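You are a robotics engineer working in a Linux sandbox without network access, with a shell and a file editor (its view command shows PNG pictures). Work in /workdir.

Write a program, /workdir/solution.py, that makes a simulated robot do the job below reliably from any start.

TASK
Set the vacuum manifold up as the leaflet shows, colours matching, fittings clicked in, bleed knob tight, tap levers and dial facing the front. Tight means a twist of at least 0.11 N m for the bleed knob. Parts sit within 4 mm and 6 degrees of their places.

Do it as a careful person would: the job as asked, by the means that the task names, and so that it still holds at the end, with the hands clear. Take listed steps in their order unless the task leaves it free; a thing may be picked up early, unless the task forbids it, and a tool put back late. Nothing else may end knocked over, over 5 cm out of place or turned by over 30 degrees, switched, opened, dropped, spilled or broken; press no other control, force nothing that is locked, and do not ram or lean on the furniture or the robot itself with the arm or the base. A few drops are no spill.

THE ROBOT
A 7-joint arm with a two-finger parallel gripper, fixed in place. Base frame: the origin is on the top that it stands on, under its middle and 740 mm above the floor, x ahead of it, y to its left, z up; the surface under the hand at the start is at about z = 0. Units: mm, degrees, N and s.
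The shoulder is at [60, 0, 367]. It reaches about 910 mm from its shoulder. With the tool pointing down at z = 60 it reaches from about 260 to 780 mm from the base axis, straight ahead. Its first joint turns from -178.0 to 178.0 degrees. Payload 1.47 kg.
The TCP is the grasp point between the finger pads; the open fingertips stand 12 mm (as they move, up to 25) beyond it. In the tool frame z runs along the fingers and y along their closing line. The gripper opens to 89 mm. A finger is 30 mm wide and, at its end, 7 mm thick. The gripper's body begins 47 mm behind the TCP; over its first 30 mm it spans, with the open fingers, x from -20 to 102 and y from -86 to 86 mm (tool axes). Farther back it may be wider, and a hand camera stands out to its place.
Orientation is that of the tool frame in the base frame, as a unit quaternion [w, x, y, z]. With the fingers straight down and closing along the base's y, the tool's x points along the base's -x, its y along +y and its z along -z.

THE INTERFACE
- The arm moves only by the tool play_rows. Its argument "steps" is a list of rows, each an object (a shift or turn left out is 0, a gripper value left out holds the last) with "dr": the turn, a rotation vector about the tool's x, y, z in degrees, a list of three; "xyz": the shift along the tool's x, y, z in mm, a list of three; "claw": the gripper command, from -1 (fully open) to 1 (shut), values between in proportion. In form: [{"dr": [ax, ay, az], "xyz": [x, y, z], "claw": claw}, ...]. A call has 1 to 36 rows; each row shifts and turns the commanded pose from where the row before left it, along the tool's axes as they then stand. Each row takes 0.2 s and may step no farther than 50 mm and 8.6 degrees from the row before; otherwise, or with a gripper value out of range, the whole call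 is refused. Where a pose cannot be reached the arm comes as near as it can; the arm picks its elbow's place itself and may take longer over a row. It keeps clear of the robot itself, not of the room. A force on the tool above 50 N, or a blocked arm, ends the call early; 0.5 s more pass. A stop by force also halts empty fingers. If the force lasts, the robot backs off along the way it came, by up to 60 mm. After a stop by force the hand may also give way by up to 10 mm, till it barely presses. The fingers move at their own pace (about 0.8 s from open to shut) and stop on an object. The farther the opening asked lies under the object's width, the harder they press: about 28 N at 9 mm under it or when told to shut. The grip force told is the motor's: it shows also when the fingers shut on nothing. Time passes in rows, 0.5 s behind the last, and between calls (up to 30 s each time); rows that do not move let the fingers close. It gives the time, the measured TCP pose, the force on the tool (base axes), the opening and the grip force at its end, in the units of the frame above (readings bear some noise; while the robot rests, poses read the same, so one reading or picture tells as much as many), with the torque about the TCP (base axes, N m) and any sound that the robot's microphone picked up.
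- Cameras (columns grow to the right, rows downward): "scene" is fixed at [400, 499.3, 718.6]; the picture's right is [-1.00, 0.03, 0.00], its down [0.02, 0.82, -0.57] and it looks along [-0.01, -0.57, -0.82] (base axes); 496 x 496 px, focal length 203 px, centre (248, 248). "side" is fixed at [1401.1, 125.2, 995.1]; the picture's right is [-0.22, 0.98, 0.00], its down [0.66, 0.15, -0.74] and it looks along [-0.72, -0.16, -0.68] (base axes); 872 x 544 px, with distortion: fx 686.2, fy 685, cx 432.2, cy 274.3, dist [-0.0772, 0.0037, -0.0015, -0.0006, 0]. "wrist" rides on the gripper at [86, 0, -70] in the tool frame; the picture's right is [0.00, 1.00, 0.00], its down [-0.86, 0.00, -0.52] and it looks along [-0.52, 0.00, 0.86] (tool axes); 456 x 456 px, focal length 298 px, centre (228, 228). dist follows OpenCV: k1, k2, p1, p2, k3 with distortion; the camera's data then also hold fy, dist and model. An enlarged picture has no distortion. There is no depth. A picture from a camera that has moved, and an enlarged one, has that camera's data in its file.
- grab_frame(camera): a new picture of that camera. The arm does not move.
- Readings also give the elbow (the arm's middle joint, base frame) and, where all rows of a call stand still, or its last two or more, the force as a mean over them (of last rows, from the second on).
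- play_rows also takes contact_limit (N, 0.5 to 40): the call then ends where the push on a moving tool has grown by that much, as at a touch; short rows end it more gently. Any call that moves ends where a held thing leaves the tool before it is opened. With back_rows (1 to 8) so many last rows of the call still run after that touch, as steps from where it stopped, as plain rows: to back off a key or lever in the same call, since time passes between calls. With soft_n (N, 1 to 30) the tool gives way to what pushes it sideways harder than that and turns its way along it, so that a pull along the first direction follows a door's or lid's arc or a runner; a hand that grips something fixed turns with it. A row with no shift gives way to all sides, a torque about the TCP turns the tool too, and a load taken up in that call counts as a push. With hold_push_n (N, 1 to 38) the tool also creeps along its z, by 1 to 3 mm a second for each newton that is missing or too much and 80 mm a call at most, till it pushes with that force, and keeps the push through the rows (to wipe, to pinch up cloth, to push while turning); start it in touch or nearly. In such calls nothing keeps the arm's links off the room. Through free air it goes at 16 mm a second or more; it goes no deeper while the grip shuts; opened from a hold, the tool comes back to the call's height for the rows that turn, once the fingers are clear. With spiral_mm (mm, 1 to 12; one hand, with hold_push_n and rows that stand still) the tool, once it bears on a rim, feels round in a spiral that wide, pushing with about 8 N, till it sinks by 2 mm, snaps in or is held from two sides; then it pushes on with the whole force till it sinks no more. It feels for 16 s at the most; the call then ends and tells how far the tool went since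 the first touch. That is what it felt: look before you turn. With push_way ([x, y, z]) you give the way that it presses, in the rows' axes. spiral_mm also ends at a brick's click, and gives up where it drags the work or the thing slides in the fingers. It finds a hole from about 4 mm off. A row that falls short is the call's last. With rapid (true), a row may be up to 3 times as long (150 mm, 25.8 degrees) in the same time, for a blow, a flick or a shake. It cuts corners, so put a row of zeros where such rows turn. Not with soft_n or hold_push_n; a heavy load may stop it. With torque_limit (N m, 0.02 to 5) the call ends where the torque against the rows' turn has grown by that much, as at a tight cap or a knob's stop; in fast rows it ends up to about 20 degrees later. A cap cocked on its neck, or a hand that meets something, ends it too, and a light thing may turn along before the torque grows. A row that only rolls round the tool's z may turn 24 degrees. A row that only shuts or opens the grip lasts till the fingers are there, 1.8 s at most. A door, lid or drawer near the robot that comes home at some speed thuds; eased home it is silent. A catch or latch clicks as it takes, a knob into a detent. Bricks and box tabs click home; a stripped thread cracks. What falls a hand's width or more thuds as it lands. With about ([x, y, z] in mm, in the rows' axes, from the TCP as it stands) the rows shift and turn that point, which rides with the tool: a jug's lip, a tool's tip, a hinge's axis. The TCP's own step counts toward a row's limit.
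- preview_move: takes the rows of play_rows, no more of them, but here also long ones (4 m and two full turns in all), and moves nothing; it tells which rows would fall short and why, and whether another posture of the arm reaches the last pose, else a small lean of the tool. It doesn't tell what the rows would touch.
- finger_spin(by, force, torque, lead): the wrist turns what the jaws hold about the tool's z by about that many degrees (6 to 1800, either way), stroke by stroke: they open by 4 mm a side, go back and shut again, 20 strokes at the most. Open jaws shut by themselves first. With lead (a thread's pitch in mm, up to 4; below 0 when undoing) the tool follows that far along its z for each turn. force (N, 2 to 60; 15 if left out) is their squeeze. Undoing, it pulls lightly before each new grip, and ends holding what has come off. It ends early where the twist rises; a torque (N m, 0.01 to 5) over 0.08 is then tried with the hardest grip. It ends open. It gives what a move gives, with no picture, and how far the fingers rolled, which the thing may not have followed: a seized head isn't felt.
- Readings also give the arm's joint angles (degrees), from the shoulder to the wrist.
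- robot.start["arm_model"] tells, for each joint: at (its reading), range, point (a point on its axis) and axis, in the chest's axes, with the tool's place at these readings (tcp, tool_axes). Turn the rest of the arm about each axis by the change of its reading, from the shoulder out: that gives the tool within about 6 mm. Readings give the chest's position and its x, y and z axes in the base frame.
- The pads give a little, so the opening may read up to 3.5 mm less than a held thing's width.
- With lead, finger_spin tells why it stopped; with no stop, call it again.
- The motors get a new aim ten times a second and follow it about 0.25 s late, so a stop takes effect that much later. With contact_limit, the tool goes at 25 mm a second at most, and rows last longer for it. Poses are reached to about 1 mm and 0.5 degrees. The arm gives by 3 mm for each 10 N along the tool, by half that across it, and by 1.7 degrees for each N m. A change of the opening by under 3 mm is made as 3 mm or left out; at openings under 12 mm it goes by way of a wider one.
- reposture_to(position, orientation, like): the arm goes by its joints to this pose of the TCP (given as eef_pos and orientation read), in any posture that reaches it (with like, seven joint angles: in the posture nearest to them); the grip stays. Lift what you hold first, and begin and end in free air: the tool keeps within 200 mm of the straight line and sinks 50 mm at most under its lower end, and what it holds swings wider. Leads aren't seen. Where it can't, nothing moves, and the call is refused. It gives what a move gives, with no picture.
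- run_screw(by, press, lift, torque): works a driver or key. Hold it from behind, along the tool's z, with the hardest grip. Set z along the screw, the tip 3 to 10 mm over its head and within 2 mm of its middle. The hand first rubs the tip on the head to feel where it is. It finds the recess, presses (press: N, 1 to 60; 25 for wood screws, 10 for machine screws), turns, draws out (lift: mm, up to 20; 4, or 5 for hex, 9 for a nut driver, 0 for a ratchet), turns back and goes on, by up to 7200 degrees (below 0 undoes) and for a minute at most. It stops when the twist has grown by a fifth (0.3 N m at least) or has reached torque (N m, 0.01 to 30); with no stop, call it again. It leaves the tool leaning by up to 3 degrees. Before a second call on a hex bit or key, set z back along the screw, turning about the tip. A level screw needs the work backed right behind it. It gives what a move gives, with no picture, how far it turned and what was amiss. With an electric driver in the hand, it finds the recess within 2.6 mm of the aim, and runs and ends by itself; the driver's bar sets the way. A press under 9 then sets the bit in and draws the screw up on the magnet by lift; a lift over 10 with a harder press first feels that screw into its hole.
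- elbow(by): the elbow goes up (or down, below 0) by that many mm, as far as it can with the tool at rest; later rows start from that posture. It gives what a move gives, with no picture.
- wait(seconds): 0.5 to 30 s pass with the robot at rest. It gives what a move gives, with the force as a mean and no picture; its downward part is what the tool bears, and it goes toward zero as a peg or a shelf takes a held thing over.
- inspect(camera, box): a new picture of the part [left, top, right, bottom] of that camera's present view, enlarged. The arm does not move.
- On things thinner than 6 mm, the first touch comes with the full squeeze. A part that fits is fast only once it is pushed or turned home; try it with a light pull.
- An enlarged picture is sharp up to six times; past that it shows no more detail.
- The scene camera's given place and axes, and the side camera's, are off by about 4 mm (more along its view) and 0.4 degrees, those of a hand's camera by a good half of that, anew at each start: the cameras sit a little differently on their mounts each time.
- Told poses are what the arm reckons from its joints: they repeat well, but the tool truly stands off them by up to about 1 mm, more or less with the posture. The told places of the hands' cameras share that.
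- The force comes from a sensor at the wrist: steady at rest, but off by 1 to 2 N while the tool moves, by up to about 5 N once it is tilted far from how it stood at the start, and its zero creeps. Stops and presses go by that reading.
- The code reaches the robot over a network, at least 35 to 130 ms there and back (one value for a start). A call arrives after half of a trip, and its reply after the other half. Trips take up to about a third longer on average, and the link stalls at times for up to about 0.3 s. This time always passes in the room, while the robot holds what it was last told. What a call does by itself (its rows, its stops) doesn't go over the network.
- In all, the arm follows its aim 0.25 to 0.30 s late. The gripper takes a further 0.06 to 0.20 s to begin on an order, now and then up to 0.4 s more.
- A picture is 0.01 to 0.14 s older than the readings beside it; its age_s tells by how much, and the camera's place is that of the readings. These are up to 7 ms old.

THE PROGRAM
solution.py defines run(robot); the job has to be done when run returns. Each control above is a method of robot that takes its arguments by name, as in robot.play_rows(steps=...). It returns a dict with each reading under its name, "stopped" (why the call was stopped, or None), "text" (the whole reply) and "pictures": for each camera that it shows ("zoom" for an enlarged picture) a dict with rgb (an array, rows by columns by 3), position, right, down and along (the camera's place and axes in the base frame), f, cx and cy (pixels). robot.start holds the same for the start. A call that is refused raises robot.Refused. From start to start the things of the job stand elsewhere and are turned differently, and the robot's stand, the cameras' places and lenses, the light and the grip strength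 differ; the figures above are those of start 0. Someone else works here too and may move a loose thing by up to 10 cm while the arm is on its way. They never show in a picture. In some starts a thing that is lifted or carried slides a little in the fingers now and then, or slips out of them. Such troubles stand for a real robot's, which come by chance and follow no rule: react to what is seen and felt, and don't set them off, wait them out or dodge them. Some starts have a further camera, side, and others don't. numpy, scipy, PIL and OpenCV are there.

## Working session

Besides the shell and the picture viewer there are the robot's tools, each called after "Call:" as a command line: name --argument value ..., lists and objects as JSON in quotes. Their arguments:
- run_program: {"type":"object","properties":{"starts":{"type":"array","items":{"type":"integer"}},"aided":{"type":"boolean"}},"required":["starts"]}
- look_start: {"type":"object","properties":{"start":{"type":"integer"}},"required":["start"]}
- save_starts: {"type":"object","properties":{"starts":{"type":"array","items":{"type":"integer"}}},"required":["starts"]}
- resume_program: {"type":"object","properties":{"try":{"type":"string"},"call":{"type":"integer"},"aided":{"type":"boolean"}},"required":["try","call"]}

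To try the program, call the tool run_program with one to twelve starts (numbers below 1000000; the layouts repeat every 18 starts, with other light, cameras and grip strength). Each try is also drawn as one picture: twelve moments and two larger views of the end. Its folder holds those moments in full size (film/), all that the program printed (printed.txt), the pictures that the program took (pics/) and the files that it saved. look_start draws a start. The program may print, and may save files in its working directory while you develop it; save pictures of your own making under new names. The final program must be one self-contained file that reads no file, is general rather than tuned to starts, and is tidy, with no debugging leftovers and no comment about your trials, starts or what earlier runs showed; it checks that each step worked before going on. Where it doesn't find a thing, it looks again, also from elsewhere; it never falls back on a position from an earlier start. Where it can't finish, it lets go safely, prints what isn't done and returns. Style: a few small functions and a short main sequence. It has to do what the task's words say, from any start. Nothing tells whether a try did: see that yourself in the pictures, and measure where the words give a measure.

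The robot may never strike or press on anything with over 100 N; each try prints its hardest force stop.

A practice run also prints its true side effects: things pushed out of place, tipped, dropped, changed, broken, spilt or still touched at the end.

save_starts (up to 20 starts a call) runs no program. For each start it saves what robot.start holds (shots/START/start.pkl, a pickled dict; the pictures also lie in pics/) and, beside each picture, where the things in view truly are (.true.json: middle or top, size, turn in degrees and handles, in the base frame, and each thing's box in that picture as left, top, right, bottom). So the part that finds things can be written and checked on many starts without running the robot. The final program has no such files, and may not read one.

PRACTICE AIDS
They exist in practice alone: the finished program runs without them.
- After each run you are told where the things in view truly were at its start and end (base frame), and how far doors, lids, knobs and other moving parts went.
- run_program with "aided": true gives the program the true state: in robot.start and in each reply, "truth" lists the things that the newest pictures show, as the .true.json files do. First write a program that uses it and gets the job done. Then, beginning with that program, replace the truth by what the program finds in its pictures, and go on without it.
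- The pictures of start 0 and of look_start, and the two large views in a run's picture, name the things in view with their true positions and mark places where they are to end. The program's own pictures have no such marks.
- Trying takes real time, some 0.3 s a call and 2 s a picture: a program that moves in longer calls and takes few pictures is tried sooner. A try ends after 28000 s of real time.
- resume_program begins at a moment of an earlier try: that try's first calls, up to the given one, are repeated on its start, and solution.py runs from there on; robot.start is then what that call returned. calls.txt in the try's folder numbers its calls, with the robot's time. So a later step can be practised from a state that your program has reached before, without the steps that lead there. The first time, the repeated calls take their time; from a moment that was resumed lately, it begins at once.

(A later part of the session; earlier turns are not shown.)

```bash
cd /workdir; cat src/d_arm.py src/e_room.py src/f_station.py
```

```text
# ---------------------------------------------------------------- the arm

class Arm:
    """The robot's controls in terms of poses, its latest readings, and its kinematics."""

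    def __init__(self, robot):
        self.robot = robot
        model = robot.start["arm_model"]
        chest = frame(np.transpose(robot.start["chest axes"]), robot.start["chest position"])
        self.limits, self.rest = np.array(model["range"]), np.array(model["at"])
        self.points, self.axes = apply(chest, model["point"]), unit(model["axis"]) @ chest[:3, :3].T
        self.rest_tool = chest @ frame(np.transpose(model["tool_axes"]), model["tcp"])
        self.shoulder = self.points[1]
        self.heard = set()
        self.note(robot.start)

    def note(self, reply):
        self.pose = frame(Rotation.from_quat(np.roll(reply["orientation"], -1)).as_matrix(), reply["eef_pos"])
        self.joints, self.width = np.array(reply["joint angles"]), reply["grip_width"]
        self.force, self.moment = np.array(reply["contact_force"]), np.array(reply["moment"])
        self.stopped, self.text = reply["stopped"], reply["text"]
        self.heard.update(re.findall(r"\w+", " ".join(re.findall(r"heard: (.*)", self.text))))

    def call(self, control, **arguments):
        try:
            self.note(getattr(self.robot, control)(**arguments))
        except self.robot.Refused as refusal:
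            raise Setback(f"{control} was refused: {refusal}") from None

    def reckon(self, joints):
        """The tool's pose, and a point on each joint's axis and its direction, at these joint angles."""
        turns = Rotation.from_rotvec(self.axes * (joints - self.rest)[:, None], degrees=True).as_matrix()
        motion, points, axes = np.eye(4), [], []
        for point, axis, turned in zip(self.points, self.axes, turns):
            points.append(apply(motion, point))
            axes.append(motion[:3, :3] @ axis)
            motion = motion @ frame(turned, point - turned @ point)
        return motion @ self.rest_tool, np.array(points), np.array(axes)

    def posture(self, pose, near=None):
        """Joint angles, elbow up, that reach the pose with some travel to spare; None if there are none."""
        out = apply(pose, (0, 0, -245)) - self.shoulder
        if np.linalg.norm(out) > 720:
            return None
        if near is None:
            level = swing(pose[:3, 2], -Z) @ pose
            near = (heading(out), 20, 0, 90, 0, 70, wrap(heading(out) - heading(level[:3, 0])))
        joints = np.array(near, float)
        for _ in range(40):
            tool, points, axes = self.reckon(joints)
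            miss = np.r_[pose[:3, 3] - tool[:3, 3], 4 * untwist(pose @ inv(tool))[3:]]
            slopes = np.c_[np.radians(np.cross(axes, tool[:3, 3] - points)), 4 * axes].T
            pull = -joints * (0, 0, 0.5, 0, 0.1, 0, 0)
            step = pull + slopes.T @ np.linalg.solve(slopes @ slopes.T + 1e-3 * np.eye(6), miss - slopes @ pull)
            joints += step / max(1, np.abs(step).max() / 20)
            if np.abs(step).max() < 0.3 and np.abs(miss).max() < 0.5:
                within = (joints > self.limits[:, 0] + 12) & (joints < self.limits[:, 1] - 12)
                return joints if within.all() and joints[3] > 20 else None
        return None

    def rows(self, goal, pace):
        change = untwist(inv(self.pose) @ goal)
        count = int(max(np.linalg.norm(change[:3]) / pace, np.linalg.norm(change[3:]) / 8)) + 1
        return [{"xyz": (change[:3] @ twist(change * i / count)[:3, :3] / count).tolist(),
                 "dr": (change[3:] / count).tolist()} for i in range(count)]

    def play(self, rows, **options):
        """Plays any number of rows. Tells whether they ran without a stop."""
        for first in range(0, len(rows), 36):
            self.call("play_rows", steps=rows[first:first + 36], **options)
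            if self.stopped:
                return False
        return True

    def slide(self, goal, pace=30, **options):
        """Goes straight to a pose, by so many mm a row. Tells whether it got there."""
        return self.play(self.rows(goal, pace), **options) and np.linalg.norm((self.pose - goal)[:3, 3]) < 12

    def move(self, goal, pace=30, **options):
        if not self.slide(goal, pace, **options):
            raise Setback(f"the hand was held up ({self.stopped or 'out of reach'})")

    def sweep(self, joints):
        """Goes evenly in all joints to a posture."""
        for between in np.linspace(self.joints, joints, int(np.abs(joints - self.joints).max() / 50) + 2)[1:]:
            pose = self.reckon(between)[0]
            self.call("reposture_to", position=pose[:3, 3].tolist(), like=between.tolist(),
                      orientation=np.roll(Rotation.from_matrix(pose[:3, :3]).as_quat(), 1).tolist())
            if self.stopped:
                raise Setback(f"the arm was held up ({self.stopped})")

    def open_to(self, width):
        self.call("play_rows", steps=[{"claw": float(np.clip((44.6 - width) / 45, -1, 1))}])

    def press(self, force, rows=5, **options):
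        """Presses straight down with a force, giving way sideways."""
        self.call("play_rows", steps=[{}] * rows, hold_push_n=force, push_way=(-self.pose[2, :3]).tolist(), **options)

# ---------------------------------------------------------------- keeping clear

CORNERS = np.array(list(itertools.product((0, 1), repeat=3)))


def hand_floor(pose, opening):
    """The height of the hand's lowest point."""
    corners = hand_boxes(opening)[:, np.arange(3), CORNERS].reshape(-1, 3)
    return pose[2, 3] + (corners[:, [0, 2]] @ pose[2, [0, 2]] - np.abs(corners[:, 1] * pose[2, 1])).min()


def hand_gap(pose, opening, points, most=6):
    """The least distance between the hand and the points, up to most; below 0 where they are inside it."""
    local = np.float32(pose[:3, :3].T) @ (points.T - np.float32(pose[:3, 3:]))
    local[1] = np.abs(local[1])
    for boxes in np.split(hand_boxes(opening), (2, 5, 7, 9)):
        low, high = np.float32(boxes[:, :, :1].min(0) - most), np.float32(boxes[:, :, 1:].max(0) + most)
        near = local[:, ((local > low) & (local < high)).all(0)]
        if near.size:
            beyond = np.maximum(boxes[:, :, :1] - near, near - boxes[:, :, 1:])
            most = min(most, (np.linalg.norm(np.maximum(beyond, 0), axis=1) + np.minimum(beyond.max(1), 0)).min())
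        if most < 0:
            break
    return most


def overlap(thing, other):
    """Whether one of two things has its middle within the other's bounds."""
    for a, b in ((thing, other), (other, thing)):
        middle = apply(inv(b.pose), a.middle())
        if ((middle > CLOUDS[b.kind].min(0) - 2) & (middle < CLOUDS[b.kind].max(0) + 2)).all():
            return True
    return False


class Clutter:
    """A map of whatever else stands on the bench: low where it is grey like the racks, else up to a vial's height."""

    LEVELS = {RACK_TOP: (4, 11, RACK_TOP), 35: (28, 35), 55: (45, 60)}

    def __init__(self, origin):
        self.cells = apply(origin, np.stack(np.meshgrid(np.arange(-440, 560, 2), np.arange(-380, 280, 2), 0), -1)[:, :, 0])
        self.taken = {level: np.zeros(self.cells.shape[:2], bool) for level in self.LEVELS}

    def update(self, views, known):
        masks = [cv2.dilate(silhouettes(known, view), disc(6 * view.f / view.eye[2])) for view in views]
        for level, taken in self.taken.items():
            seen, strange, free = np.zeros((3, *taken.shape), bool)
            for view, mask in zip(views, masks):
                pixels = view.project(self.cells + level * Z)
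                shown = view.shows(self.cells.reshape(-1, 3) + level * Z).reshape(taken.shape)
                lower = view.paints["bench"] + (level > RACK_TOP) * (view.paints["metal"] + view.paints["black"])
                clear = lookup(lower, pixels) > 0.5
                seen |= shown
                free |= shown & clear
                strange |= shown & (lookup(mask, pixels) == 0)
            taken[seen] = cv2.morphologyEx(np.uint8(strange & ~free), cv2.MORPH_OPEN, np.ones((3, 3)))[seen]

    def points(self):
        return [self.cells[taken] + z * Z for level, taken in self.taken.items() for z in self.LEVELS[level]]


class Room:
    """The obstacles around the hand, as points."""

    def __init__(self, arm, things, clutter=(), tried=()):
        self.arm, self.tried = arm, tried
        self.points = np.concatenate([thing.cloud() for thing in things] + list(clutter))
        self.barred = np.r_[self.points, CLOUDS["keep-out"]]
        self.tree = cKDTree(self.points)
        self.nearby = {}

    def around(self, pose):
        cell = tuple(np.round(apply(pose, (0, 0, -120)) / 40))
        if cell not in self.nearby:
            near = np.linalg.norm(self.barred - 40 * np.array(cell), axis=1) < 240
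            self.nearby[cell] = np.asfortranarray(self.barred[near], np.float32)
        return self.nearby[cell]

    def gap(self, pose, opening, most=6):
        return hand_gap(pose, opening, self.around(pose), most)

    def distance(self, points, most):
        return min(self.tree.query(points, distance_upper_bound=most)[0].min(), most)

    def arm_fits(self, joints):
        _, points, _ = self.arm.reckon(joints)
        links = np.r_[np.linspace(points[1], points[3], 5)[2:], np.linspace(points[3], points[4], 7), points[6:]]
        return self.distance(links, 80) >= 80 and links[:, 2].min() > 80

    def posture(self, pose, near=None):
        joints = self.arm.posture(pose, near)
        return joints if joints is not None and self.arm_fits(joints) else None

    def passes(self, joints, opening, load):
        """Whether the arm, with the load's points in its hand, is well clear of everything on the bench."""
        pose = self.arm.reckon(joints)[0]
        carried = apply(pose, load)
        return (min(hand_floor(pose, opening), carried[:, 2].min()) > 84 and self.gap(pose, opening, 12) >= 12
                and self.distance(carried, 12) >= 12 and self.arm_fits(joints))

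    def route(self, goal, opening, load):
        """The lowest way up, across and down to a pose: the pose to rise to, and the posture to go down from."""
        last = self.arm.posture(goal)
        for height in (100, 130, 160, 200, 250, 300, 360, 420) if last is not None else ():
            up, over = (raised(pose, max(0, height - pose[2, 3])) for pose in (self.arm.pose, goal))
            first, last_over = self.arm.posture(up, self.arm.joints), self.arm.posture(over, last)
            if last_over is not None and (first is not None or height <= self.arm.pose[2, 3]):
                first = self.arm.joints if first is None or height <= self.arm.pose[2, 3] else first
                way = np.linspace(first, last_over, int(np.abs(last_over - first).max() / 3) + 2)
                if all(self.passes(joints, opening, load) for joints in way):
                    return up, last_over
        raise Setback("there is no clear way to go")

# ---------------------------------------------------------------- the station as seen

FRAME = 456
SURE = 0.5


class Station:
    """The arm, its camera, what is known of the things, and the part that the hand holds."""

    def __init__(self, robot):
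        self.arm = Arm(robot)
        self.lens, self.tint = CAMERA.copy(), None
        self.focal = robot.start["pictures"]["wrist"]["f"]
        self.manifold, self.leaflet = Thing("manifold"), Thing("leaflet")
        self.parts = [Thing("carrier"), *(Thing("vial", c) for c in COLOURS), Thing("lid"), Thing("knob"),
                      Thing("nipple"), Thing("gauge"), *(Thing(k, c) for k in ("tap", "cartridge") for c in COLOURS)]
        self.things = [Thing("stand", pose=np.eye(4)), self.manifold, self.leaflet, *self.parts]
        self.held = self.grasp = self.taken_at = self.clutter = None
        self.tried = []
        self.scores = {}

    def part(self, kind, colour=""):
        return next(part for part in self.parts if part.kind == kind and part.colour in ("", colour))

    def known(self, *without):
        return [thing for thing in self.things if thing.pose is not None and thing not in (*without, self.held)]

    def room(self, *without):
        return Room(self.arm, self.known(*without))

    def cluttered_room(self, *without):
        return Room(self.arm, self.known(*without), self.clutter.points(), self.tried)

    def check_hold(self):
        """Makes sure that the held part is still between the fingers, and notes where that is."""
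        if abs(self.arm.width - self.grasp.width + 1) > 3.5:
            part, self.held = self.held, None
            raise Setback(f"the fingers are {self.arm.width} mm apart and do not hold the {part}")
        self.held.pose = self.arm.pose @ inv(self.grasp.tool)

    def travel(self, goal):
        """Takes the hand to a pose, over everything and then straight down."""
        load = apply(inv(self.grasp.tool), CLOUDS[self.held.kind][::5]) if self.held else np.zeros((1, 3))
        up, over = self.room().route(goal, self.arm.width, load)
        if up[2, 3] > self.arm.pose[2, 3] + 1:
            self.arm.move(up)
        self.arm.sweep(over)
        if self.arm.pose[2, 3] > goal[2, 3] + 3:
            self.arm.move(goal)

    def photograph(self, *boxes):
        """One view from an enlarged picture of a box, or from those of the four quarters of the frame."""
        shots = [self.arm.robot.inspect(camera="wrist", box=[int(b) for b in box])["pictures"]["zoom"] for box in boxes]
        if self.tint is None:
            self.tint = bench_tint(shots[0]["rgb"])
        tint = np.array((-0.12, -0.15)) if self.tint is None else self.tint
        tiles = [levelled(shot["rgb"], tint) for shot in shots]
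        rgb = tiles[0] if len(tiles) == 1 else np.vstack([np.hstack(tiles[:2]), np.hstack(tiles[2:])])
        shot = shots[0]
        tool = frame(np.transpose([shot["right"], shot["down"], shot["along"]]), shot["position"]) @ inv(CAMERA)
        return View(rgb, shot["f"], (shot["cx"], shot["cy"]), tool, self.lens, self.arm.width, tint)

    def wide_view(self):
        half = FRAME // 2
        return self.photograph(*[(x, y, x + half, y + half) for y in (0, half) for x in (0, half)])

    def close_view(self, points, margin=10):
        """A view enlarged so that it just shows these points and so many mm around them."""
        local = apply(inv(self.arm.pose @ self.lens), np.reshape(points, (-1, 3)))
        pixels = np.clip(FRAME / 2 + self.focal * local[:, :2] / np.maximum(local[:, 2:], 20), 0, FRAME)
        size = int(np.clip(np.ptp(pixels, axis=0).max() + 2 * margin * self.focal / local[:, 2].mean(), 76, FRAME))
        corner = np.clip((pixels.min(0) + pixels.max(0) - size) / 2, 0, FRAME - size).astype(int)
        return self.photograph((*corner, *(corner + size)))

    def aim_camera(self, point, distance, slant=0, toward=0, yaws=range(0, 360, 30)):
        """Points the camera at a point, from above or slanted toward a heading, by the shortest move."""
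        room, options = self.room(), []
        for yaw in yaws:
            camera = (shift(point) @ turn(turn(Z, toward)[:3, 1], slant) @ turn(Z, yaw) @ turn(X, 180)
                      @ shift(0, 0, -distance) @ turn(X, -8))
            pose = camera @ inv(self.lens)
            joints = room.posture(pose)
            if joints is not None and room.passes(joints, self.arm.width, np.zeros((1, 3))):
                options.append((np.abs(joints - self.arm.joints) @ (1, 1, 1, 1, 1, 1, 0.4) + abs(joints[4]), pose))
        for _, pose in sorted(options, key=lambda option: option[0]):
            with suppress(Setback):
                self.travel(pose)
                return True
        return False

    def find_manifold(self):
        self.arm.open_to(FULLY_OPEN)
        start = heading(self.arm.pose[:3, 3] - self.arm.shoulder)
        for offset, radius in itertools.product((0, 45, -45, 90, -90), (480, 600)):
            spot = self.arm.shoulder * (1, 1, 0) + radius * turn(Z, start + offset)[:3, 0]
            if self.aim_camera(spot, 600, yaws=[start + offset - 90]):
                for score, found in sightings(self.manifold, [self.wide_view()], []):
                    if score > SURE:
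                        self.manifold.pose = found.pose
                        self.leaflet.pose = found.pose @ shift(-20, 147, 0)
                        return
        raise Setback("the manifold is nowhere to be seen")

    def calibrate(self):
        """Fits the camera's place on the hand, the manifold and the leaflet to pictures from several sides."""
        bar = apply(self.manifold.pose, (0, BAR_Y, BAR_TOP))
        front = heading(-self.manifold.pose[:3, 1])
        out = heading(bar - self.arm.shoulder) - 90
        views = []
        for yaw, distance, slant in ((0, 420, 0), (-130, 230, 10), (-60, 330, 15), (50, 230, 10), (130, 330, 15)):
            if self.aim_camera(bar, distance, slant, front, [out + yaw]):
                views.append(self.close_view(apply(self.manifold.pose, [(-130, -86, 0), (130, -86, 0)]), 25))
        lens = self.lens.copy()
        found = fit(self.manifold, views, reaches=(8, 5, 3, 2, 1.5, 1, 1), lens=lens)
        if len(views) < 3 or likeness_in(found, views) < SURE:
            raise Setback("the manifold is not where it seemed to be")
        self.manifold.pose, self.lens = found.pose, lens
        return views

    def belongs(self, thing):
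        """Whether a thing lies at this station; the bench goes on to others with parts of their own."""
        x, y, _ = apply(inv(self.manifold.pose), thing.middle())
        return (-460 if thing.kind in ("lid", "carrier") else -340) < x < 580 and -420 < y < 340

    def identify(self, parts, views):
        """Looks for these parts in the pictures, giving each patch to the likeliest; returns those found."""
        placed = []
        for group in ([p for p in parts if p.kind in ("lid", "carrier", "cartridge")], parts):
            others = [thing for thing in self.known() if thing not in parts or thing in placed]
            for score, found, part in ranked((*sighting, part) for part in group if part not in placed
                                             for sighting in sightings(part, views, others, self.belongs)):
                if score > SURE and part not in placed and not any(overlap(found, other) for other in placed):
                    part.pose = found.pose
                    placed.append(part)
                    self.scores[str(part)] = score
        return placed

    def survey(self, distance=430, spots=((-250, -40), (-30, -170), (190, -170), (370, -40), (200, 60), (-20, 60))):
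        """Looks the station over from above."""
        return [self.wide_view() for x, y in spots if self.aim_camera(apply(self.manifold.pose, (x, y, 0)), distance)]

    def look_over(self, point, radius, headings=(0, 180, 270, 90, 315, 225, 45, 135), slant=17):
        """Two slanted views of a spot, from sides where nothing stands in the way."""
        room, views, used = self.room(), [], []
        for toward in np.add(headings, heading(self.manifold.pose[:3, 0])):
            sight = point + np.outer(np.arange(80, 200, 5), turn(turn(Z, toward)[:3, 1], slant)[:3, 2])
            if (len(views) < 2 and all(abs(wrap(toward - other)) > 80 for other in used)
                    and room.distance(sight, 12) >= 12 and self.aim_camera(point, 160 + radius, slant, toward)):
                views.append(self.close_view(point, radius))
                used.append(toward)
        if not views and self.aim_camera(point, 200 + radius):
            views.append(self.close_view(point, radius))
        return views

    def locate(self, part):
        """Finds just where a loose part lies now; returns the views of it."""
        for attempt in range(4):
            if part.pose is not None:
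                views = self.look_over(part.middle(), 160 if part.kind in ("lid", "carrier") else 105)
                before = part.middle()
                if self.identify([part], views):
                    if np.linalg.norm(part.middle() - before) < 25:
                        self.clutter.update(views, self.known())
                        return views
                    continue
                if self.aim_camera(before, 380) and self.identify([part], [self.wide_view()]):
                    continue
            part.pose = None
            self.identify([part], self.survey(330, [(x, y) for x in range(-280, 500, 180) for y in (-200, 40)]))
        raise Setback(f"the {part} is nowhere to be seen")

    def take_stock(self):
        self.find_manifold()
        views = self.calibrate()
        views = self.survey()
        self.leaflet.pose = fit(self.leaflet, views, (40, 30, 0.05, 0.02, 0.02, 5), reaches=(50, 30, 20, 10, 5, 2)).pose
        self.identify(self.parts, views)
        self.clutter = Clutter(self.manifold.pose)
        self.clutter.update(views, self.known())
        return views
```

```bash
cd /workdir; cat src/g_plan.py src/h_steps.py
```

```text
# ---------------------------------------------------------------- choosing grasps

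# Where a part may be held: a cost, the spot between the pads, the width there, and the closing line (None: any).
HOLDS = {
    "carrier": [(0, (0, 0, 64), 16, None)],
    "lid": [(abs(x) / 25, (x, 0, 28.5), 58, Y) for x in (0, 25, -25, 45, -45, 60, -60)],
    "vial": [(0, (0, 0, 52), 18.6, None), (0.5, (0, 0, 36), 18.6, None)],
    "knob": [(0, (0, 0, 23), 28, None)],
    "nipple": [(0, (0, 0, 22), 16, None), (0.5, (0, 0, 36), 9, None)],
    "gauge": [(0, (0, 0, 42), 40, X)],
    "tap": [(-1, (0, -4.7, 16), 22, Y), (2, (0, 0, 29), 12.6, X)],
    "cartridge": [(0, (0, 0, 50), 17.4, None), (0, (0, 0, 38), 17.4, None)],
}
TILTS = (0, 8, 15, 30, 38, 45, 52, 60)
PAD_SPOTS = ((0, 11), (0, 8), (0, 5), (4, 9), (6, 6), (5, 3), (10, 4.5), (11, 8))
# How a part may be put down on the bench.
ASIDE = {"carrier": standing(0), "lid": standing(0), "vial": standing(0), "knob": [lying(3.1, lean=54)],
         "nipple": [lying(8)], "gauge": [lying(11, -90)], "cartridge": [lying(8.8)],
         "tap": [lying(6.3, spin) for spin in (0, 90, 180)]}
RISES = (0, 8, 18, 35, 60)


@dataclass
class Grasp:
    """The tool's pose on a part, the width held, and the openings with which to take the part and to leave it."""
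    tool: np.ndarray
    width: float
    wide: float = 0
    leave: float = 0


def slant(pose):
    return angle_between(pose[:3, 2], -Z)


def grasps(thing):
    """The ways to hold a thing as it rests now, with a cost for holding it by the pads' edge or with a slanted hand."""
    up = thing.pose[2, :3]
    for cost, spot, width, line in HOLDS[thing.kind]:
        if line is not None:
            lines = [line, -line] if abs(line @ up) < 0.3 else []
        elif abs(up[2]) > 0.98:
            lines = [turn(Z, angle)[:3, 0] for angle in range(0, 360, 15)]
        else:
            lines = [side * unit(np.cross(Z, up)) for side in (1, -1)]
        for y, tilt in itertools.product(lines, {*TILTS, *(-tilt for tilt in TILTS)}):
            z = turn(y, tilt)[:3, :3] @ unit(y * (y @ up) - up)
            for aside, depth in PAD_SPOTS[:len(PAD_SPOTS) if abs(tilt) > 20 else 3]:
                tool = frame(np.c_[np.cross(y, z), y, z], spot) @ shift(np.sign(tilt) * aside, 0, depth - fingertip(width))
                if hand_floor(thing.pose @ tool, width) > 1.2:
                    yield cost + (tilt / 45) ** 2 + (11 - depth) / 6 + aside / 20, Grasp(tool, width)


def access(room, thing, grasp, spares):
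    """The cost of having the hand on a thing, and the opening that goes past everything best; None if none does."""
    pose, options = thing.pose @ grasp.tool, []
    shut = room.gap(pose, grasp.width) * (hand_floor(pose, grasp.width) > 1)
    for cost, spare in spares:
        opening, gap = min(grasp.width + 2 * spare, FULLY_OPEN), shut
        for rise in RISES:
            if gap > 0.5:
                gap = min(gap, room.gap(raised(pose, rise), opening))
                gap *= hand_gap(inv(thing.pose) @ raised(pose, rise), opening, CLOUDS[thing.kind], 1) > 0.5
        if gap > 0.5:
            options.append((cost + 3 / gap - 0.5, opening))
        if gap == shut:
            break
    if not options or hand_gap(grasp.tool @ shift(0, 0, 2), grasp.width, CLOUDS[thing.kind], 1) < -0.5:
        return None
    joints = room.posture(pose)
    if joints is None or room.posture(raised(pose, 90), joints) is None:
        return None
    cost, opening = min(options)
    cost += 2 * sum(np.abs(untwist(inv(pose) @ failed)).max() < 20 for failed in room.tried)
    return cost + (joints[4] / 120) ** 2 + (joints[6] / 400) ** 2, opening


def plan_transfer(room, thing, places, most=12):
    """The cheapest way to take a thing to one of the places (cost, pose): its cost, the grasp and the place."""
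    costs, poses = np.array([cost for cost, _ in places]), np.array([pose for _, pose in places])
    options = []
    for cost, grasp in grasps(thing):
        tools = poses @ grasp.tool
        slants = np.degrees(np.arccos(np.clip(-tools[:, 2, 2], -1, 1)))
        totals = cost + costs + (slants / 45) ** 2
        possible = (totals < most) & (slants < 62) & (np.abs(tools[:, 2, 1]) < 0.3)
        options += [(totals[k], grasp, poses[k]) for k in np.flatnonzero(possible)]
    best, tried = (most, None, None), {}
    for cost, grasp, place in sorted(options, key=lambda option: option[0]):
        openings = []
        for pose, spares in ((place, ((0, 5), (0.3, 3))), (thing.pose, ((0, 7), (0.5, 4), (1.5, 2.5)))):
            if cost + 0.25 < best[0]:
                key = spares, np.int32(np.round(pose @ grasp.tool * (20, 20, 20, 1))).tobytes()
                if key not in tried:
                    tried[key] = access(room, thing.at(pose), grasp, spares) or (most, None)
                cost += tried[key][0]
                openings.append(tried[key][1])
        if len(openings) == 2 and cost < best[0]:
            best = cost, Grasp(grasp.tool, grasp.width, *openings[::-1]), place
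    return best


def free_spots(room, manifold, size):
    """Places on the bench, apart from each other, with the most room around them and in the easiest reach."""
    spots = apply(manifold.pose, [(x, y, 0) for x in range(-300, 440, 15) for y in range(-280, 110, 15)])
    space = cKDTree(room.points[room.points[:, 2] < 120, :2]).query(spots[:, :2])[0] - size
    merit = np.minimum(space, 70) - np.abs(np.linalg.norm(spots[:, :2] - room.arm.shoulder[:2], axis=1) - 470) / 5
    merit[space < 0] = -np.inf
    while np.isfinite(merit.max()):
        spot = spots[merit.argmax()]
        merit[np.linalg.norm(spots - spot, axis=1) < 70] = -np.inf
        yield spot


def plan_detour(room, manifold, thing, places, most):
    """The cheapest way to put a thing down somewhere from where it can then be taken to one of the places."""
    for spot in itertools.islice(free_spots(room, manifold, 30), 5):
        stops = []
        for rest, yaw in itertools.product(ASIDE[thing.kind], range(0, 360, 360 if thing.kind == "vial" else 30)):
            moved = thing.at(turn(Z, yaw) @ rest)
            moved.pose = shift((spot - moved.middle()) * (1, 1, 0)) @ moved.pose
            if room.distance(moved.cloud(), 12) >= 12:
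                cost, grasp, _ = plan_transfer(room, moved, places)
                stops += [(cost, moved.pose)] if grasp else []
        plan = plan_transfer(room, thing, stops, most) if stops else (most, None, None)
        if plan[1]:
            return plan
    return most, None, None

# ---------------------------------------------------------------- handling the parts

# For each kind: what takes it, the height of its foot there when it is home, and how far the foot is then sunk in.
SEATS = {
    "carrier": ("manifold", TANK_FLOOR, TANK_RIM - TANK_FLOOR),
    "vial": ("carrier", 4, 28),
    "lid": ("manifold", TANK_RIM - 21, 21),
    "knob": ("manifold", BAR_TOP - 7, 7),
    "nipple": ("manifold", BAR_TOP - 12, 12),
    "gauge": ("manifold", BAR_TOP - 11, 11),
    "tap": ("lid", 43 - 8, 8),
    "cartridge": ("tap", 35 - 8, 8),
}
# The parts that have to face the front: how far down the fingertips go to turn them, and the width there.
FLATS = {"gauge": ((0, 0, 50), 22), "tap": ((0, -4.7, 12), 22)}


def host(station, part):
    kind = SEATS[part.kind][0]
    return station.manifold if kind == "manifold" else station.part(kind, part.colour)


def seat(station, part):
    """The part's pose when it is home."""
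    x, y = (BAR_X[part.kind], BAR_Y) if part.kind in BAR_X else (0, 0)
    if part.kind in ("vial", "tap"):
        x = PORT_X[part.colour]
    return host(station, part).pose @ shift(x, y, SEATS[part.kind][1])


def places(station, part):
    """The poses in which to put the part in, with a cost where it would have to be turned afterwards."""
    angles = {"lid": [0], "carrier": [0, 180]}.get(part.kind, range(0, 360, 15))
    return [(5 * (angle != 0 and part.kind in FLATS), seat(station, part) @ turn(Z, angle)) for angle in angles]


def in_hole(station, part):
    return part.pose is not None and np.linalg.norm((part.pose - seat(station, part))[:3, 3]) < 7


def askew(station, part):
    """By how much a part that has to face the front is turned from it."""
    return heading((inv(seat(station, part)) @ part.pose)[:3, 0]) * (part.kind in FLATS)


def move_with_fittings(station, thing, pose):
    for part in station.parts:
        if host(station, part) is thing and in_hole(station, part):
            move_with_fittings(station, part, pose @ inv(thing.pose) @ part.pose)
    thing.pose = pose


def sight_hole(station, part):
    """Measures where the part's hole is now: the lid and the carrier have play, and the manifold stands loose."""
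    base = station.part("lid") if part.kind == "cartridge" else host(station, part)
    hole = apply(seat(station, part), (0, 0, SEATS[part.kind][2]))
    if part.kind in ("carrier", "lid"):
        hole = apply(base.pose, (0, BAR_Y, BAR_TOP))
    station.arm.open_to(FULLY_OPEN)
    views = station.look_over(hole, 85, (0, 180, 270, 90), 10)
    found = fit(base, views, (3, 3, 0.05, 0.02, 0.02, 1))
    note_host(station, base, found, views)
    move_with_fittings(station, base, found.pose)


def grip(station, part, grasp):
    """Goes down onto a part from just above it and shuts the fingers on it."""
    arm, pose = station.arm, part.pose @ grasp.tool
    station.tried.append(pose)
    arm.move(raised(pose, 12), 10, contact_limit=8)
    arm.move(pose, 3, contact_limit=8)
    arm.open_to(0)
    station.held, station.grasp, station.taken_at = part, grasp, arm.pose
    grasp.tool = grasp.tool @ twist(untwist(inv(pose) @ arm.pose) * (1, 0, 1, 0, 1, 0))
    try:
        station.check_hold()
    except Setback:
        arm.open_to(grasp.wide)
        raise


def hover(station, part, grasp):
    station.arm.open_to(grasp.wide)
    pose = part.pose @ grasp.tool
    station.travel(raised(pose, max(50, 95 - hand_floor(pose, grasp.wide))))


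def pick(station, part, grasp, views):
    hover(station, part, grasp)
    view = station.close_view(part.cloud())
    found = resting_fit(part, views + [view], (3, 1.5, 0.8))
    if likeness_in(found, [view]) < 0.4:
        raise Setback(f"the {part} has moved")
    part.pose = found.pose
    grip(station, part, grasp)
    station.arm.move(raised(station.arm.pose, 15), 5)


def check_grasp(station):
    """Sees how the part sits in the fingers now."""
    part, arm = station.held, station.arm
    station.check_hold()
    view = station.close_view(part.cloud())
    firm = fit(part, [view], (0.3, 0.1, 0.3, 0.1, 0.1, 0.1), arm.pose[:3, :3], (2, 1, 0.8))
    slid = fit(part, [view], (3, 0.1, 3, 0.1, 4, 0.1), arm.pose[:3, :3])
    note_grasp(station, view, part, firm, slid)


def carry(station, place, height):
    """Brings the held part to a height above a place."""
    station.travel(raised(place @ station.grasp.tool, max(height + 20, 107 - place[2, 3])))
    check_grasp(station)
    station.arm.move(raised(place @ station.grasp.tool, height), 10, contact_limit=6)


def lower(station, place, pace=2):
    """Lowers the held part till it touches something, and returns its height above the place."""
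    arm = station.arm
    station.check_hold()
    if arm.slide(raised(arm.pose, place[2, 3] - station.held.pose[2, 3] - 6), pace, contact_limit=4):
        raise Setback(f"there is nothing under the {station.held}")
    station.check_hold()
    return station.held.pose[2, 3] - place[2, 3]


def release(station):
    arm = station.arm
    arm.open_to(station.grasp.leave)
    station.held = None
    arm.move(raised(arm.pose, 20), 5)
    arm.move(raised(arm.pose, 40))


def feel_for_thread(station):
    """Rubs the knob's stem round on the bar till the hole catches it; it sinks too little for the robot's own spiral."""
    arm = station.arm
    angles = 2.2 * np.sqrt(np.arange(72))
    way = np.c_[np.cos(angles), np.sin(angles), 0 * angles] * angles[:, None] / 5 - np.outer(np.minimum(angles / 5, 0.7), Z)
    if arm.play([{"xyz": step.tolist()} for step in np.diff(way, axis=0) @ arm.pose[:3, :3]], contact_limit=5):
        raise Setback("the knob does not find its hole")


def insert(station, part, place):
    """Puts the held part into its hole, trying round about if it lands on the rim."""
    arm, depth = station.arm, SEATS[part.kind][2]
    carry(station, place, depth + 4)
    save(station, f'{part} over')
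    for number in range(19):
        aside = shift(0.95 * number ** 0.5 * turn(Z, 137.5 * number)[:3, 0])
        arm.move(raised(aside @ place @ station.grasp.tool, depth + 4), 2, contact_limit=8)
        left = lower(station, place, 2 + depth // 10)
        note(station, place, 'down')
        if part.kind == "knob":
            feel_for_thread(station)
            note(station, place, 'felt')
            return
        if left > 3:
            arm.press(6, 10, soft_n=1)
            arm.press(1)
            note(station, place, 'soft')
            left = lower(station, place)
        if left < 3:
            return
        arm.move(raised(arm.pose, depth + 4 - left), 3, contact_limit=8)
    raise Setback(f"the {part} does not go in")


def plan(station, part):
    """The grasp with which to move a part, where to, and whether that is its hole rather than a stop on the way."""
    room, goals = station.cluttered_room(part), places(station, part)
    cost, grasp, place = plan_transfer(room, part, goals)
    fair = 5 + 5 * (part.kind in FLATS)
    if cost > fair and part.detours < 2:
        _, way_round, stop = plan_detour(room, station.manifold, part, goals, cost + 2 if grasp else 20)
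        if way_round:
            return way_round, stop, False
    if grasp is None:
        raise Setback(f"the fingers cannot get at the {part}")
    return grasp, place, True


def bring(station, part):
    """Takes a loose part to its hole, or else to where it can be gripped better."""
    sight_hole(station, part)
    views = station.locate(part)
    grasp, place, direct = plan(station, part)
    note_plan(station, part, grasp, place, direct)
    pick(station, part, grasp, views)
    if direct:
        insert(station, part, place)
        part.done = part.kind in ("carrier", "vial", "lid")
    else:
        carry(station, place, 8)
        lower(station, place)
        part.detours += 1
    release(station)
    if direct:
        part.pose = place
    station.tried.pop()


def from_above(station, part, tip, opening, yaws, turns=(0,)):
    """The tool's best pose on a part in its hole, pointing down with its tip at a spot, with room for some turns."""
    room, options = station.room(part), []
    for yaw in yaws:
        tool = shift(tip) @ turn(Z, yaw) @ turn(Y, 180) @ shift(0, 0, -fingertip(opening))
        poses = [part.pose @ turn(Z, angle) @ tool for angle in turns]
        first = room.posture(poses[0])
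        if first is not None and room.posture(poses[-1], first) is not None:
            gap = min(room.gap(pose, opening, 10) for pose in poses)
            options += [(gap - abs(first[6] - station.arm.joints[6]) / 200, tool)] * (gap > 0.5)
    if not options:
        raise Setback(f"the fingers cannot get at the {part}")
    return ranked(options)[0][1]


def turn_to_front(station, part):
    """Grips a fitting that stands loose in its hole by its flat faces, and turns it."""
    tip, width = FLATS[part.kind]
    back = np.clip(-askew(station, part), -120, 120)
    goal = part.pose @ turn(Z, back)
    tool = from_above(station, part, tip, width + 10, (0, 180), np.linspace(0, back, 13))
    grasp = Grasp(tool, width, width + 20, width + 10)
    hover(station, part, grasp)
    grip(station, part, grasp)
    station.arm.move(goal @ tool, contact_limit=15)
    station.arm.move(goal @ tool, contact_limit=15)
    note(station, goal, 'turned')
    release(station)
    part.pose = goal
    station.tried.pop()


def push_home(station, part):
    """Presses a fitting into its hole with the shut fingertips, no harder than it takes to click."""
    arm = station.arm
    pose = part.pose @ from_above(station, part, (0, 0, CLOUDS[part.kind][:, 2].max()), 0, range(0, 360, 30))
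    arm.open_to(0)
    station.travel(raised(pose, 60))
    arm.move(raised(pose, 12), 10, contact_limit=5)
    arm.heard.clear()
    if arm.slide(raised(pose, -5), 2, contact_limit=3) or arm.pose[2, 3] > pose[2, 3] + 6:
        part.pose = None
        raise Setback(f"the {part} does not stand in its hole")
    for force in (12, 20, 28, 34, 38, 38):
        if not part.done:
            arm.press(force, 7, soft_n=2)
            part.done = bool(arm.heard & {"snap", "click"})
            last = force, (arm.pose - pose)[:3, 3].round(1)
    note(station, None, f'pushed {last}')
    arm.press(1, 8)
    arm.move(raised(arm.pose, 50), 10)


def tighten(station, knob):
    """Screws the knob in by short strokes, for which the hand has room beside the tank."""
    arm = station.arm
    knob.pose = seat(station, knob)
    pose = knob.pose @ from_above(station, knob, (0, 0, 18), 42, (90, 270), (-20, 20))
    arm.open_to(42)
    station.travel(raised(pose, 70))
    arm.move(raised(pose, 4), 6, contact_limit=8)
    for stroke in range(70):
        arm.move(raised(pose, max(4 - stroke / 9, 0)) @ turn(Z, -20), contact_limit=10)
        arm.call("finger_spin", by=40, force=15, torque=0.15, lead=1)
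        if "torque asked for" in arm.text:
            knob.done = True
            note(station, None, f'tight after {stroke}')
            break
    arm.move(pose, contact_limit=10)
    arm.move(raised(pose, 70), 10)
    if not knob.done:
        knob.pose = None
        raise Setback("the knob does not get tight")


def back_off(station):
    """After a setback: puts a part that is still held back where it came from, and lifts the hand clear."""
    arm, part = station.arm, station.held
    with suppress(Setback):
        if part:
            station.check_hold()
            if np.linalg.norm((arm.pose - station.taken_at)[:2, 3]) > 5:
                arm.move(raised(arm.pose, 30), 4)
                station.travel(raised(station.taken_at, 50))
            arm.slide(raised(station.taken_at, -2), 3, contact_limit=4)
            station.check_hold()
    station.held = None
    with suppress(Setback):
        if part:
            arm.open_to(station.grasp.wide)
        arm.move(raised(arm.pose, np.clip(110 - hand_floor(arm.pose, arm.width), 40, 110)), 10)
        arm.open_to(FULLY_OPEN)


def install(station, part):
    for _ in range(10):
        try:
            if not in_hole(station, part):
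                bring(station, part)
            elif part.kind == "knob":
                tighten(station, part)
            elif abs(askew(station, part)) > 3:
                turn_to_front(station, part)
            else:
                push_home(station, part)
            if part.done:
                confirm(station, part)
                return
        except Setback as setback:
            print(f"{part}: {setback}")
            back_off(station)
    raise Setback(f"the {part} is not in")


def confirm(station, part):
    """Looks whether the part is home, and notes just where it is."""
    large = part.kind in ("carrier", "lid")
    station.arm.open_to(FULLY_OPEN)
    sunk = part.kind in ("carrier", "vial", "lid")
    views = station.look_over(part.middle(), 140 if large else 60, *(((0, 180, 270, 90), 10) if sunk else ((225, 315, 270, 180, 0), 40)))
    found = fit(part, views, (4, 4, 3, 0.5, 0.5, 2 if large else 6))
    note_seen(station, part, found, views)
    if large:
        part.pose = found.pose
```

```bash
cd /workdir; cat dev/hooks.py dev/build.sh dev/state.sh dev/sub.py dev/tv.py; cat /tmp/x.py; ls runs | tail -5; ls runs/027_start0 | head -80
```

```text
import pickle, time
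np.set_printoptions(precision=2, suppress=True, linewidth=200)
def overlay(view,things,k=1):
    im=cv2.resize(np.clip(view.rgb,0,255).astype(np.uint8),None,fx=k,fy=k,interpolation=cv2.INTER_CUBIC)
    for t in things:
        if t is None or t.pose is None: continue
        for paint,o,_ in draw(t,view):
            if paint!='any': cv2.polylines(im,[np.int32(np.clip((o+.5)*k-.5,-9000,9000)*16)],True,(255,0,255),1,cv2.LINE_AA,4)
    return im
N=[0]
def show(name,view,things):
    N[0]+=1; cv2.imwrite(f'v{N[0]:03d}_{name}.jpg'.replace(' ','_'),overlay(view,things)[...,::-1])
def pack(v): return (np.clip(v.rgb,0,255).astype(np.uint8),v.f,v.centre+.5,v.tool,v.opening)
class Proxy:
    def __init__(s,r,n=0): s._r=r; s.n=n; s.start=r.start; s.Refused=r.Refused
    def __getattr__(s,k):
        f=getattr(s._r,k)
        def g(**a): s.n+=1; return f(**a)
        return g
def save(st,name):
    d=dict(taken_at=st.taken_at,poses=[t.pose for t in st.things],done=[t.done for t in st.things],lens=st.lens,tint=st.tint,n=st.arm.robot.n,model=st.arm.robot.start['arm_model'],f=st.focal,
           clutter=None if st.clutter is None else {k:np.packbits(v) for k,v in st.clutter.taken.items()},origin=getattr(st,'origin',None),
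           held=None if st.held is None else st.things.index(st.held),grasp=None if st.grasp is None else vars(st.grasp))
    open(f'state_{st.arm.robot.n:04d}_{name}.pkl'.replace(' ','_'),'wb').write(pickle.dumps(d))
def begin(robot):
    if 'STATE' not in globals(): return Station(Proxy(robot))
    import base64,gzip; d=pickle.loads(gzip.decompress(base64.b64decode(STATE))); p=Proxy(robot,d['n']); p.start=dict(robot.start,arm_model=d['model'],pictures={'wrist':{'f':d['f']}})
    st=Station(p); st.lens,st.tint=d['lens'],d['tint']
    for t,a,b in zip(st.things,d['poses'],d['done']): t.pose,t.done=a,b
    if d['held'] is not None: st.held,st.grasp=st.things[d['held']],Grasp(**d['grasp'])
    st.clutter=Clutter(st.manifold.pose); st.taken_at=d.get('taken_at')
    for k,v in (d.get('clutter') or {}).items(): t=st.clutter.taken[k]; t[:]=np.unpackbits(v)[:t.size].reshape(t.shape)
    return st
def extra(text):
    return ' | '.join(l for l in text.split('\n') if l.split(':')[0] not in('eef_pos','orientation','contact_force','moment','grip_width','grasp_force','joint angles','elbow','chest position','chest axes','joints allow a turn about the tool\'s z of'))
def showpts(name,view,pts,things=()):
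    im=overlay(view,things)
    for P in pts:
        for u,v in view.project(P).round().astype(int):
            if 0<=u<im.shape[1] and 0<=v<im.shape[0]: im[v,u]=(255,255,0) if P[0,2]<20 else (255,0,0)
    N[0]+=1; cv2.imwrite(f'v{N[0]:03d}_{name}.jpg'.replace(' ','_'),im[...,::-1])


def left(st,place): return (inv(st.manifold.pose)[:3,:3]@(st.arm.pose@inv(st.grasp.tool)-place)[:3,3])
def brief(t):
    t=extra(t)
    for a,b in (("the force on the tool changed by as much as was asked; the commanded pose now lies on the row's line, as far along as the tool got",'touch'),('; the commanded pose is now the measured one',''),('it sank and bears again, or is held from two sides','sank'),('the tool went since the first touch','went'),('stopped in row','row')): t=t.replace(a,b)
    return ' | '.join(x for x in t.split(' | ') if not x.startswith(('t:','mean force')))
def note(st,place,tag): print('   ',tag,'' if place is None else left(st,place).round(1),'F',st.arm.force,'w',st.arm.width,brief(st.arm.text)[:200])
def note_plan(st,part,g,place,direct): print(f'{part} #{st.arm.robot.n}','direct' if direct else 'DETOUR','slants %.0f %.0f'%(slant(part.pose@g.tool),slant(place@g.tool)),'w',g.width,g.wide,'lik %.2f'%st.scores.get(str(part),0))
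def note_grasp(st,view,part,firm,slid):
    T=st.arm.pose; f=lambda t: np.r_[T[:3,:3].T@(t.middle()-part.middle()),untwist(inv(T)@t.pose@inv(part.pose)@T)[4]][[0,2,3]].round(1)
    print('    held %.2f firm'%edge_support(part,view),f(firm),'%.2f slid'%edge_support(firm,view),f(slid),'%.2f lik %.2f'%(edge_support(slid,view),likeness(firm,view)[0]))
    show(f'{part} held',view,[firm]); keep('held',st,part,[view])
def note_seen(st,part,found,views):
    print('    seen',untwist(inv(seat(st,part))@found.pose).round(1),'lik %.2f'%likeness_in(found,views),len(views))
    for v in views: show(f'{part} seen',v,[found])
    keep('seen',st,part,views)
def keep(tag,st,part,views):
    pickle.dump(dict(kind=part.kind,colour=part.colour,pose=part.pose,lens=st.lens,tint=st.tint,views=[pack(v) for v in views],poses=[t.pose for t in st.things]),open(f'k{st.arm.robot.n:04d}_{tag}_{part}.pkl'.replace(' ','_'),'wb'))
def note_host(st,base,found,views):
    print('  host',base,untwist(inv(base.pose)@found.pose)[[0,1,5]].round(1),'lik %.2f'%likeness_in(found,views),len(views)); keep('host',st,base,views)
#!/bin/bash
# usage: build.sh [extra dev files...]
cd /workdir; python3 - "$@" <<'P'
import sys,glob
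fs=sorted(glob.glob('src/*.py'))+sys.argv[1:]
open('solution.py','w').write('\n\n\n'.join(open(f).read().strip('\n') for f in fs)+'\n')
P
python3 -c "import ast;ast.parse(open('/workdir/solution.py').read())" && wc -l solution.py
#!/bin/bash
# state.sh file.pkl -> /tmp/state.py
echo "STATE='$(gzip -c $1 | base64 -w0)'" > /tmp/state.py; echo $1
def sub(f,a,b,n=1):
    f='/workdir/src/'+f if '/' not in f else f
    s=open(f).read(); assert a in s,(f,a); open(f,'w').write(s.replace(a,b,n))
import sys,pickle,glob,json,time
for f in sorted(glob.glob('/workdir/src/*.py')): exec(compile(open(f).read(),f,'exec'))
exec(open('/workdir/dev/hooks.py').read())
sys.path.insert(0,'/workdir/dev')
from mont import mont
TRUTH=json.load(open('/workdir/dev/truth.json'))
def mk(tiles,tint,lens=CAMERA,opening=88.8):
    p=tiles[0]; tool=frame(np.stack([p['right'],p['down'],p['along']],1),p['position'])@inv(CAMERA)
    t=[levelled(q['rgb'],tint) for q in tiles]
    rgb=t[0] if len(t)==1 else np.concatenate([np.concatenate(t[:2],1),np.concatenate(t[2:],1)])
    return View(rgb,p['f'],(p['cx'],p['cy']),tool,lens,opening,tint)
def unpack(p,lens,tint): return View(p[0].astype(np.float32),p[1],p[2],p[3],lens,p[4],tint)
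NAMES={'carrier':'vial carrier','lid':'manifold lid','nipple':'brass hose nipple','gauge':'small dial gauge'}
def truth_err(s,t):
    n=NAMES.get(t.kind,str(t)); T=TRUTH[str(int(s)%18)]
    if n not in T: return None
    return t.middle()-T[n]['centre']
class FakeRobot:
    def __init__(s,n): s.start=pickle.load(open(f'/workdir/shots/{int(n)%18}/start.pkl','rb'))
def pic(run,name,lens=CAMERA,tint=np.array([-.11,-.08]),opening=88):
    from PIL import Image
    d=json.load(open(f'/workdir/runs/{run}/pics/{name}.json')); d['rgb']=np.array(Image.open(f'/workdir/runs/{run}/pics/{name}.png').convert('RGB'))
    return mk([d],tint,lens,opening)
def state(run,pat):
    d=pickle.load(open(sorted(glob.glob(f'/workdir/runs/{run}/state_*{pat}*.pkl'))[0],'rb')); s=Station(FakeRobot(run.split('start')[1])); s.lens,s.tint=d['lens'],d['tint']
    for t,a,b in zip(s.things,d['poses'],d['done']): t.pose,t.done=a,b
    if d['held'] is not None: s.held,s.grasp=s.things[d['held']],Grasp(**d['grasp'])
    s.n=d['n']; return s
def rectify(view,T,xr,yr,k=8,grid=5):
    "picture on the x-y plane of frame T"
    xs=np.arange(xr[0],xr[1],1/k);ys=np.arange(yr[1],yr[0],-1/k)
    P=apply(T,np.stack(np.meshgrid(xs,ys,0),-1)[:,:,0]); uv=np.float32(view.project(P))
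    im=cv2.remap(np.uint8(np.clip(view.rgb,0,255)),uv[...,0],uv[...,1],cv2.INTER_CUBIC); ov=im.copy()
    for x in range(int(np.ceil(xr[0]/grid))*grid,int(xr[1])+1,grid): u=int(round((x-xr[0])*k)); cv2.line(ov,(u,0),(u,im.shape[0]),(255,0,255),1)
    for y in range(int(np.ceil(yr[0]/grid))*grid,int(yr[1])+1,grid): v=int(round((yr[1]-y)*k)); cv2.line(ov,(0,v),(im.shape[1],v),(255,0,255),1)
    im=cv2.addWeighted(im,.65,ov,.35,0)
    for x in range(int(np.ceil(xr[0]/grid/2))*grid*2,int(xr[1])+1,2*grid): cv2.putText(im,str(x),(int((x-xr[0])*k)+2,im.shape[0]-4),0,.4,(255,0,255),1)
    for y in range(int(np.ceil(yr[0]/grid/2))*grid*2,int(yr[1])+1,2*grid): cv2.putText(im,str(y),(2,int((yr[1]-y)*k)-2),0,.4,(255,0,255),1)
    return im
def run(robot):
    st=begin(robot); arm=st.arm; st.part('lid').pose[2,3]=77
    for part in st.parts:
        if not part.done:
            save(st,str(part)); install(st,part)
023_start0
024_start0
025_start0
026_start0
027_start0
calls.txt
film
film.png
k0602_host_lid.pkl
k0621_held_red_tap.pkl
k0644_seen_red_tap.pkl
k0651_host_lid.pkl
k0673_held_yellow_tap.pkl
k0694_seen_yellow_tap.pkl
k0701_host_lid.pkl
k0725_held_green_tap.pkl
k0748_seen_green_tap.pkl
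k0759_host_lid.pkl
k0775_held_blue_tap.pkl
k0798_seen_blue_tap.pkl
k0806_host_lid.pkl
k0826_held_red_cartridge.pkl
k0837_host_lid.pkl
k0859_held_red_cartridge.pkl
k0989_host_lid.pkl
k1009_held_red_cartridge.pkl
k1140_host_lid.pkl
k1163_held_red_cartridge.pkl
k1293_host_lid.pkl
k1313_held_red_cartridge.pkl
k1325_host_lid.pkl
k1347_held_red_cartridge.pkl
k1477_host_lid.pkl
k1498_held_red_cartridge.pkl
k1632_host_lid.pkl
k1653_held_red_cartridge.pkl
k1784_host_lid.pkl
k1805_held_red_cartridge.pkl
k1935_host_lid.pkl
k1956_held_red_cartridge.pkl
pics
printed.txt
solution.py
state_0592_red_tap.pkl
state_0622_red_tap_over.pkl
state_0644_yellow_tap.pkl
state_0674_yellow_tap_over.pkl
state_0694_green_tap.pkl
state_0726_green_tap_over.pkl
state_0748_blue_tap.pkl
state_0776_blue_tap_over.pkl
state_0798_red_cartridge.pkl
state_0860_red_cartridge_over.pkl
state_1010_red_cartridge_over.pkl
state_1164_red_cartridge_over.pkl
state_1348_red_cartridge_over.pkl
state_1499_red_cartridge_over.pkl
state_1654_red_cartridge_over.pkl
state_1806_red_cartridge_over.pkl
state_1957_red_cartridge_over.pkl
v001_red_tap_held.jpg
v002_red_tap_seen.jpg
v003_red_tap_seen.jpg
v004_yellow_tap_held.jpg
v005_yellow_tap_seen.jpg
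v006_yellow_tap_seen.jpg
v007_green_tap_held.jpg
v008_green_tap_seen.jpg
v009_green_tap_seen.jpg
v010_blue_tap_held.jpg
v011_blue_tap_seen.jpg
v012_blue_tap_seen.jpg
v013_red_cartridge_held.jpg
v014_red_cartridge_held.jpg
v015_red_cartridge_held.jpg
v016_red_cartridge_held.jpg
v017_red_cartridge_held.jpg
v018_red_cartridge_held.jpg
v019_red_cartridge_held.jpg
v020_red_cartridge_held.jpg
v021_red_cartridge_held.jpg
v022_red_cartridge_held.jpg
```

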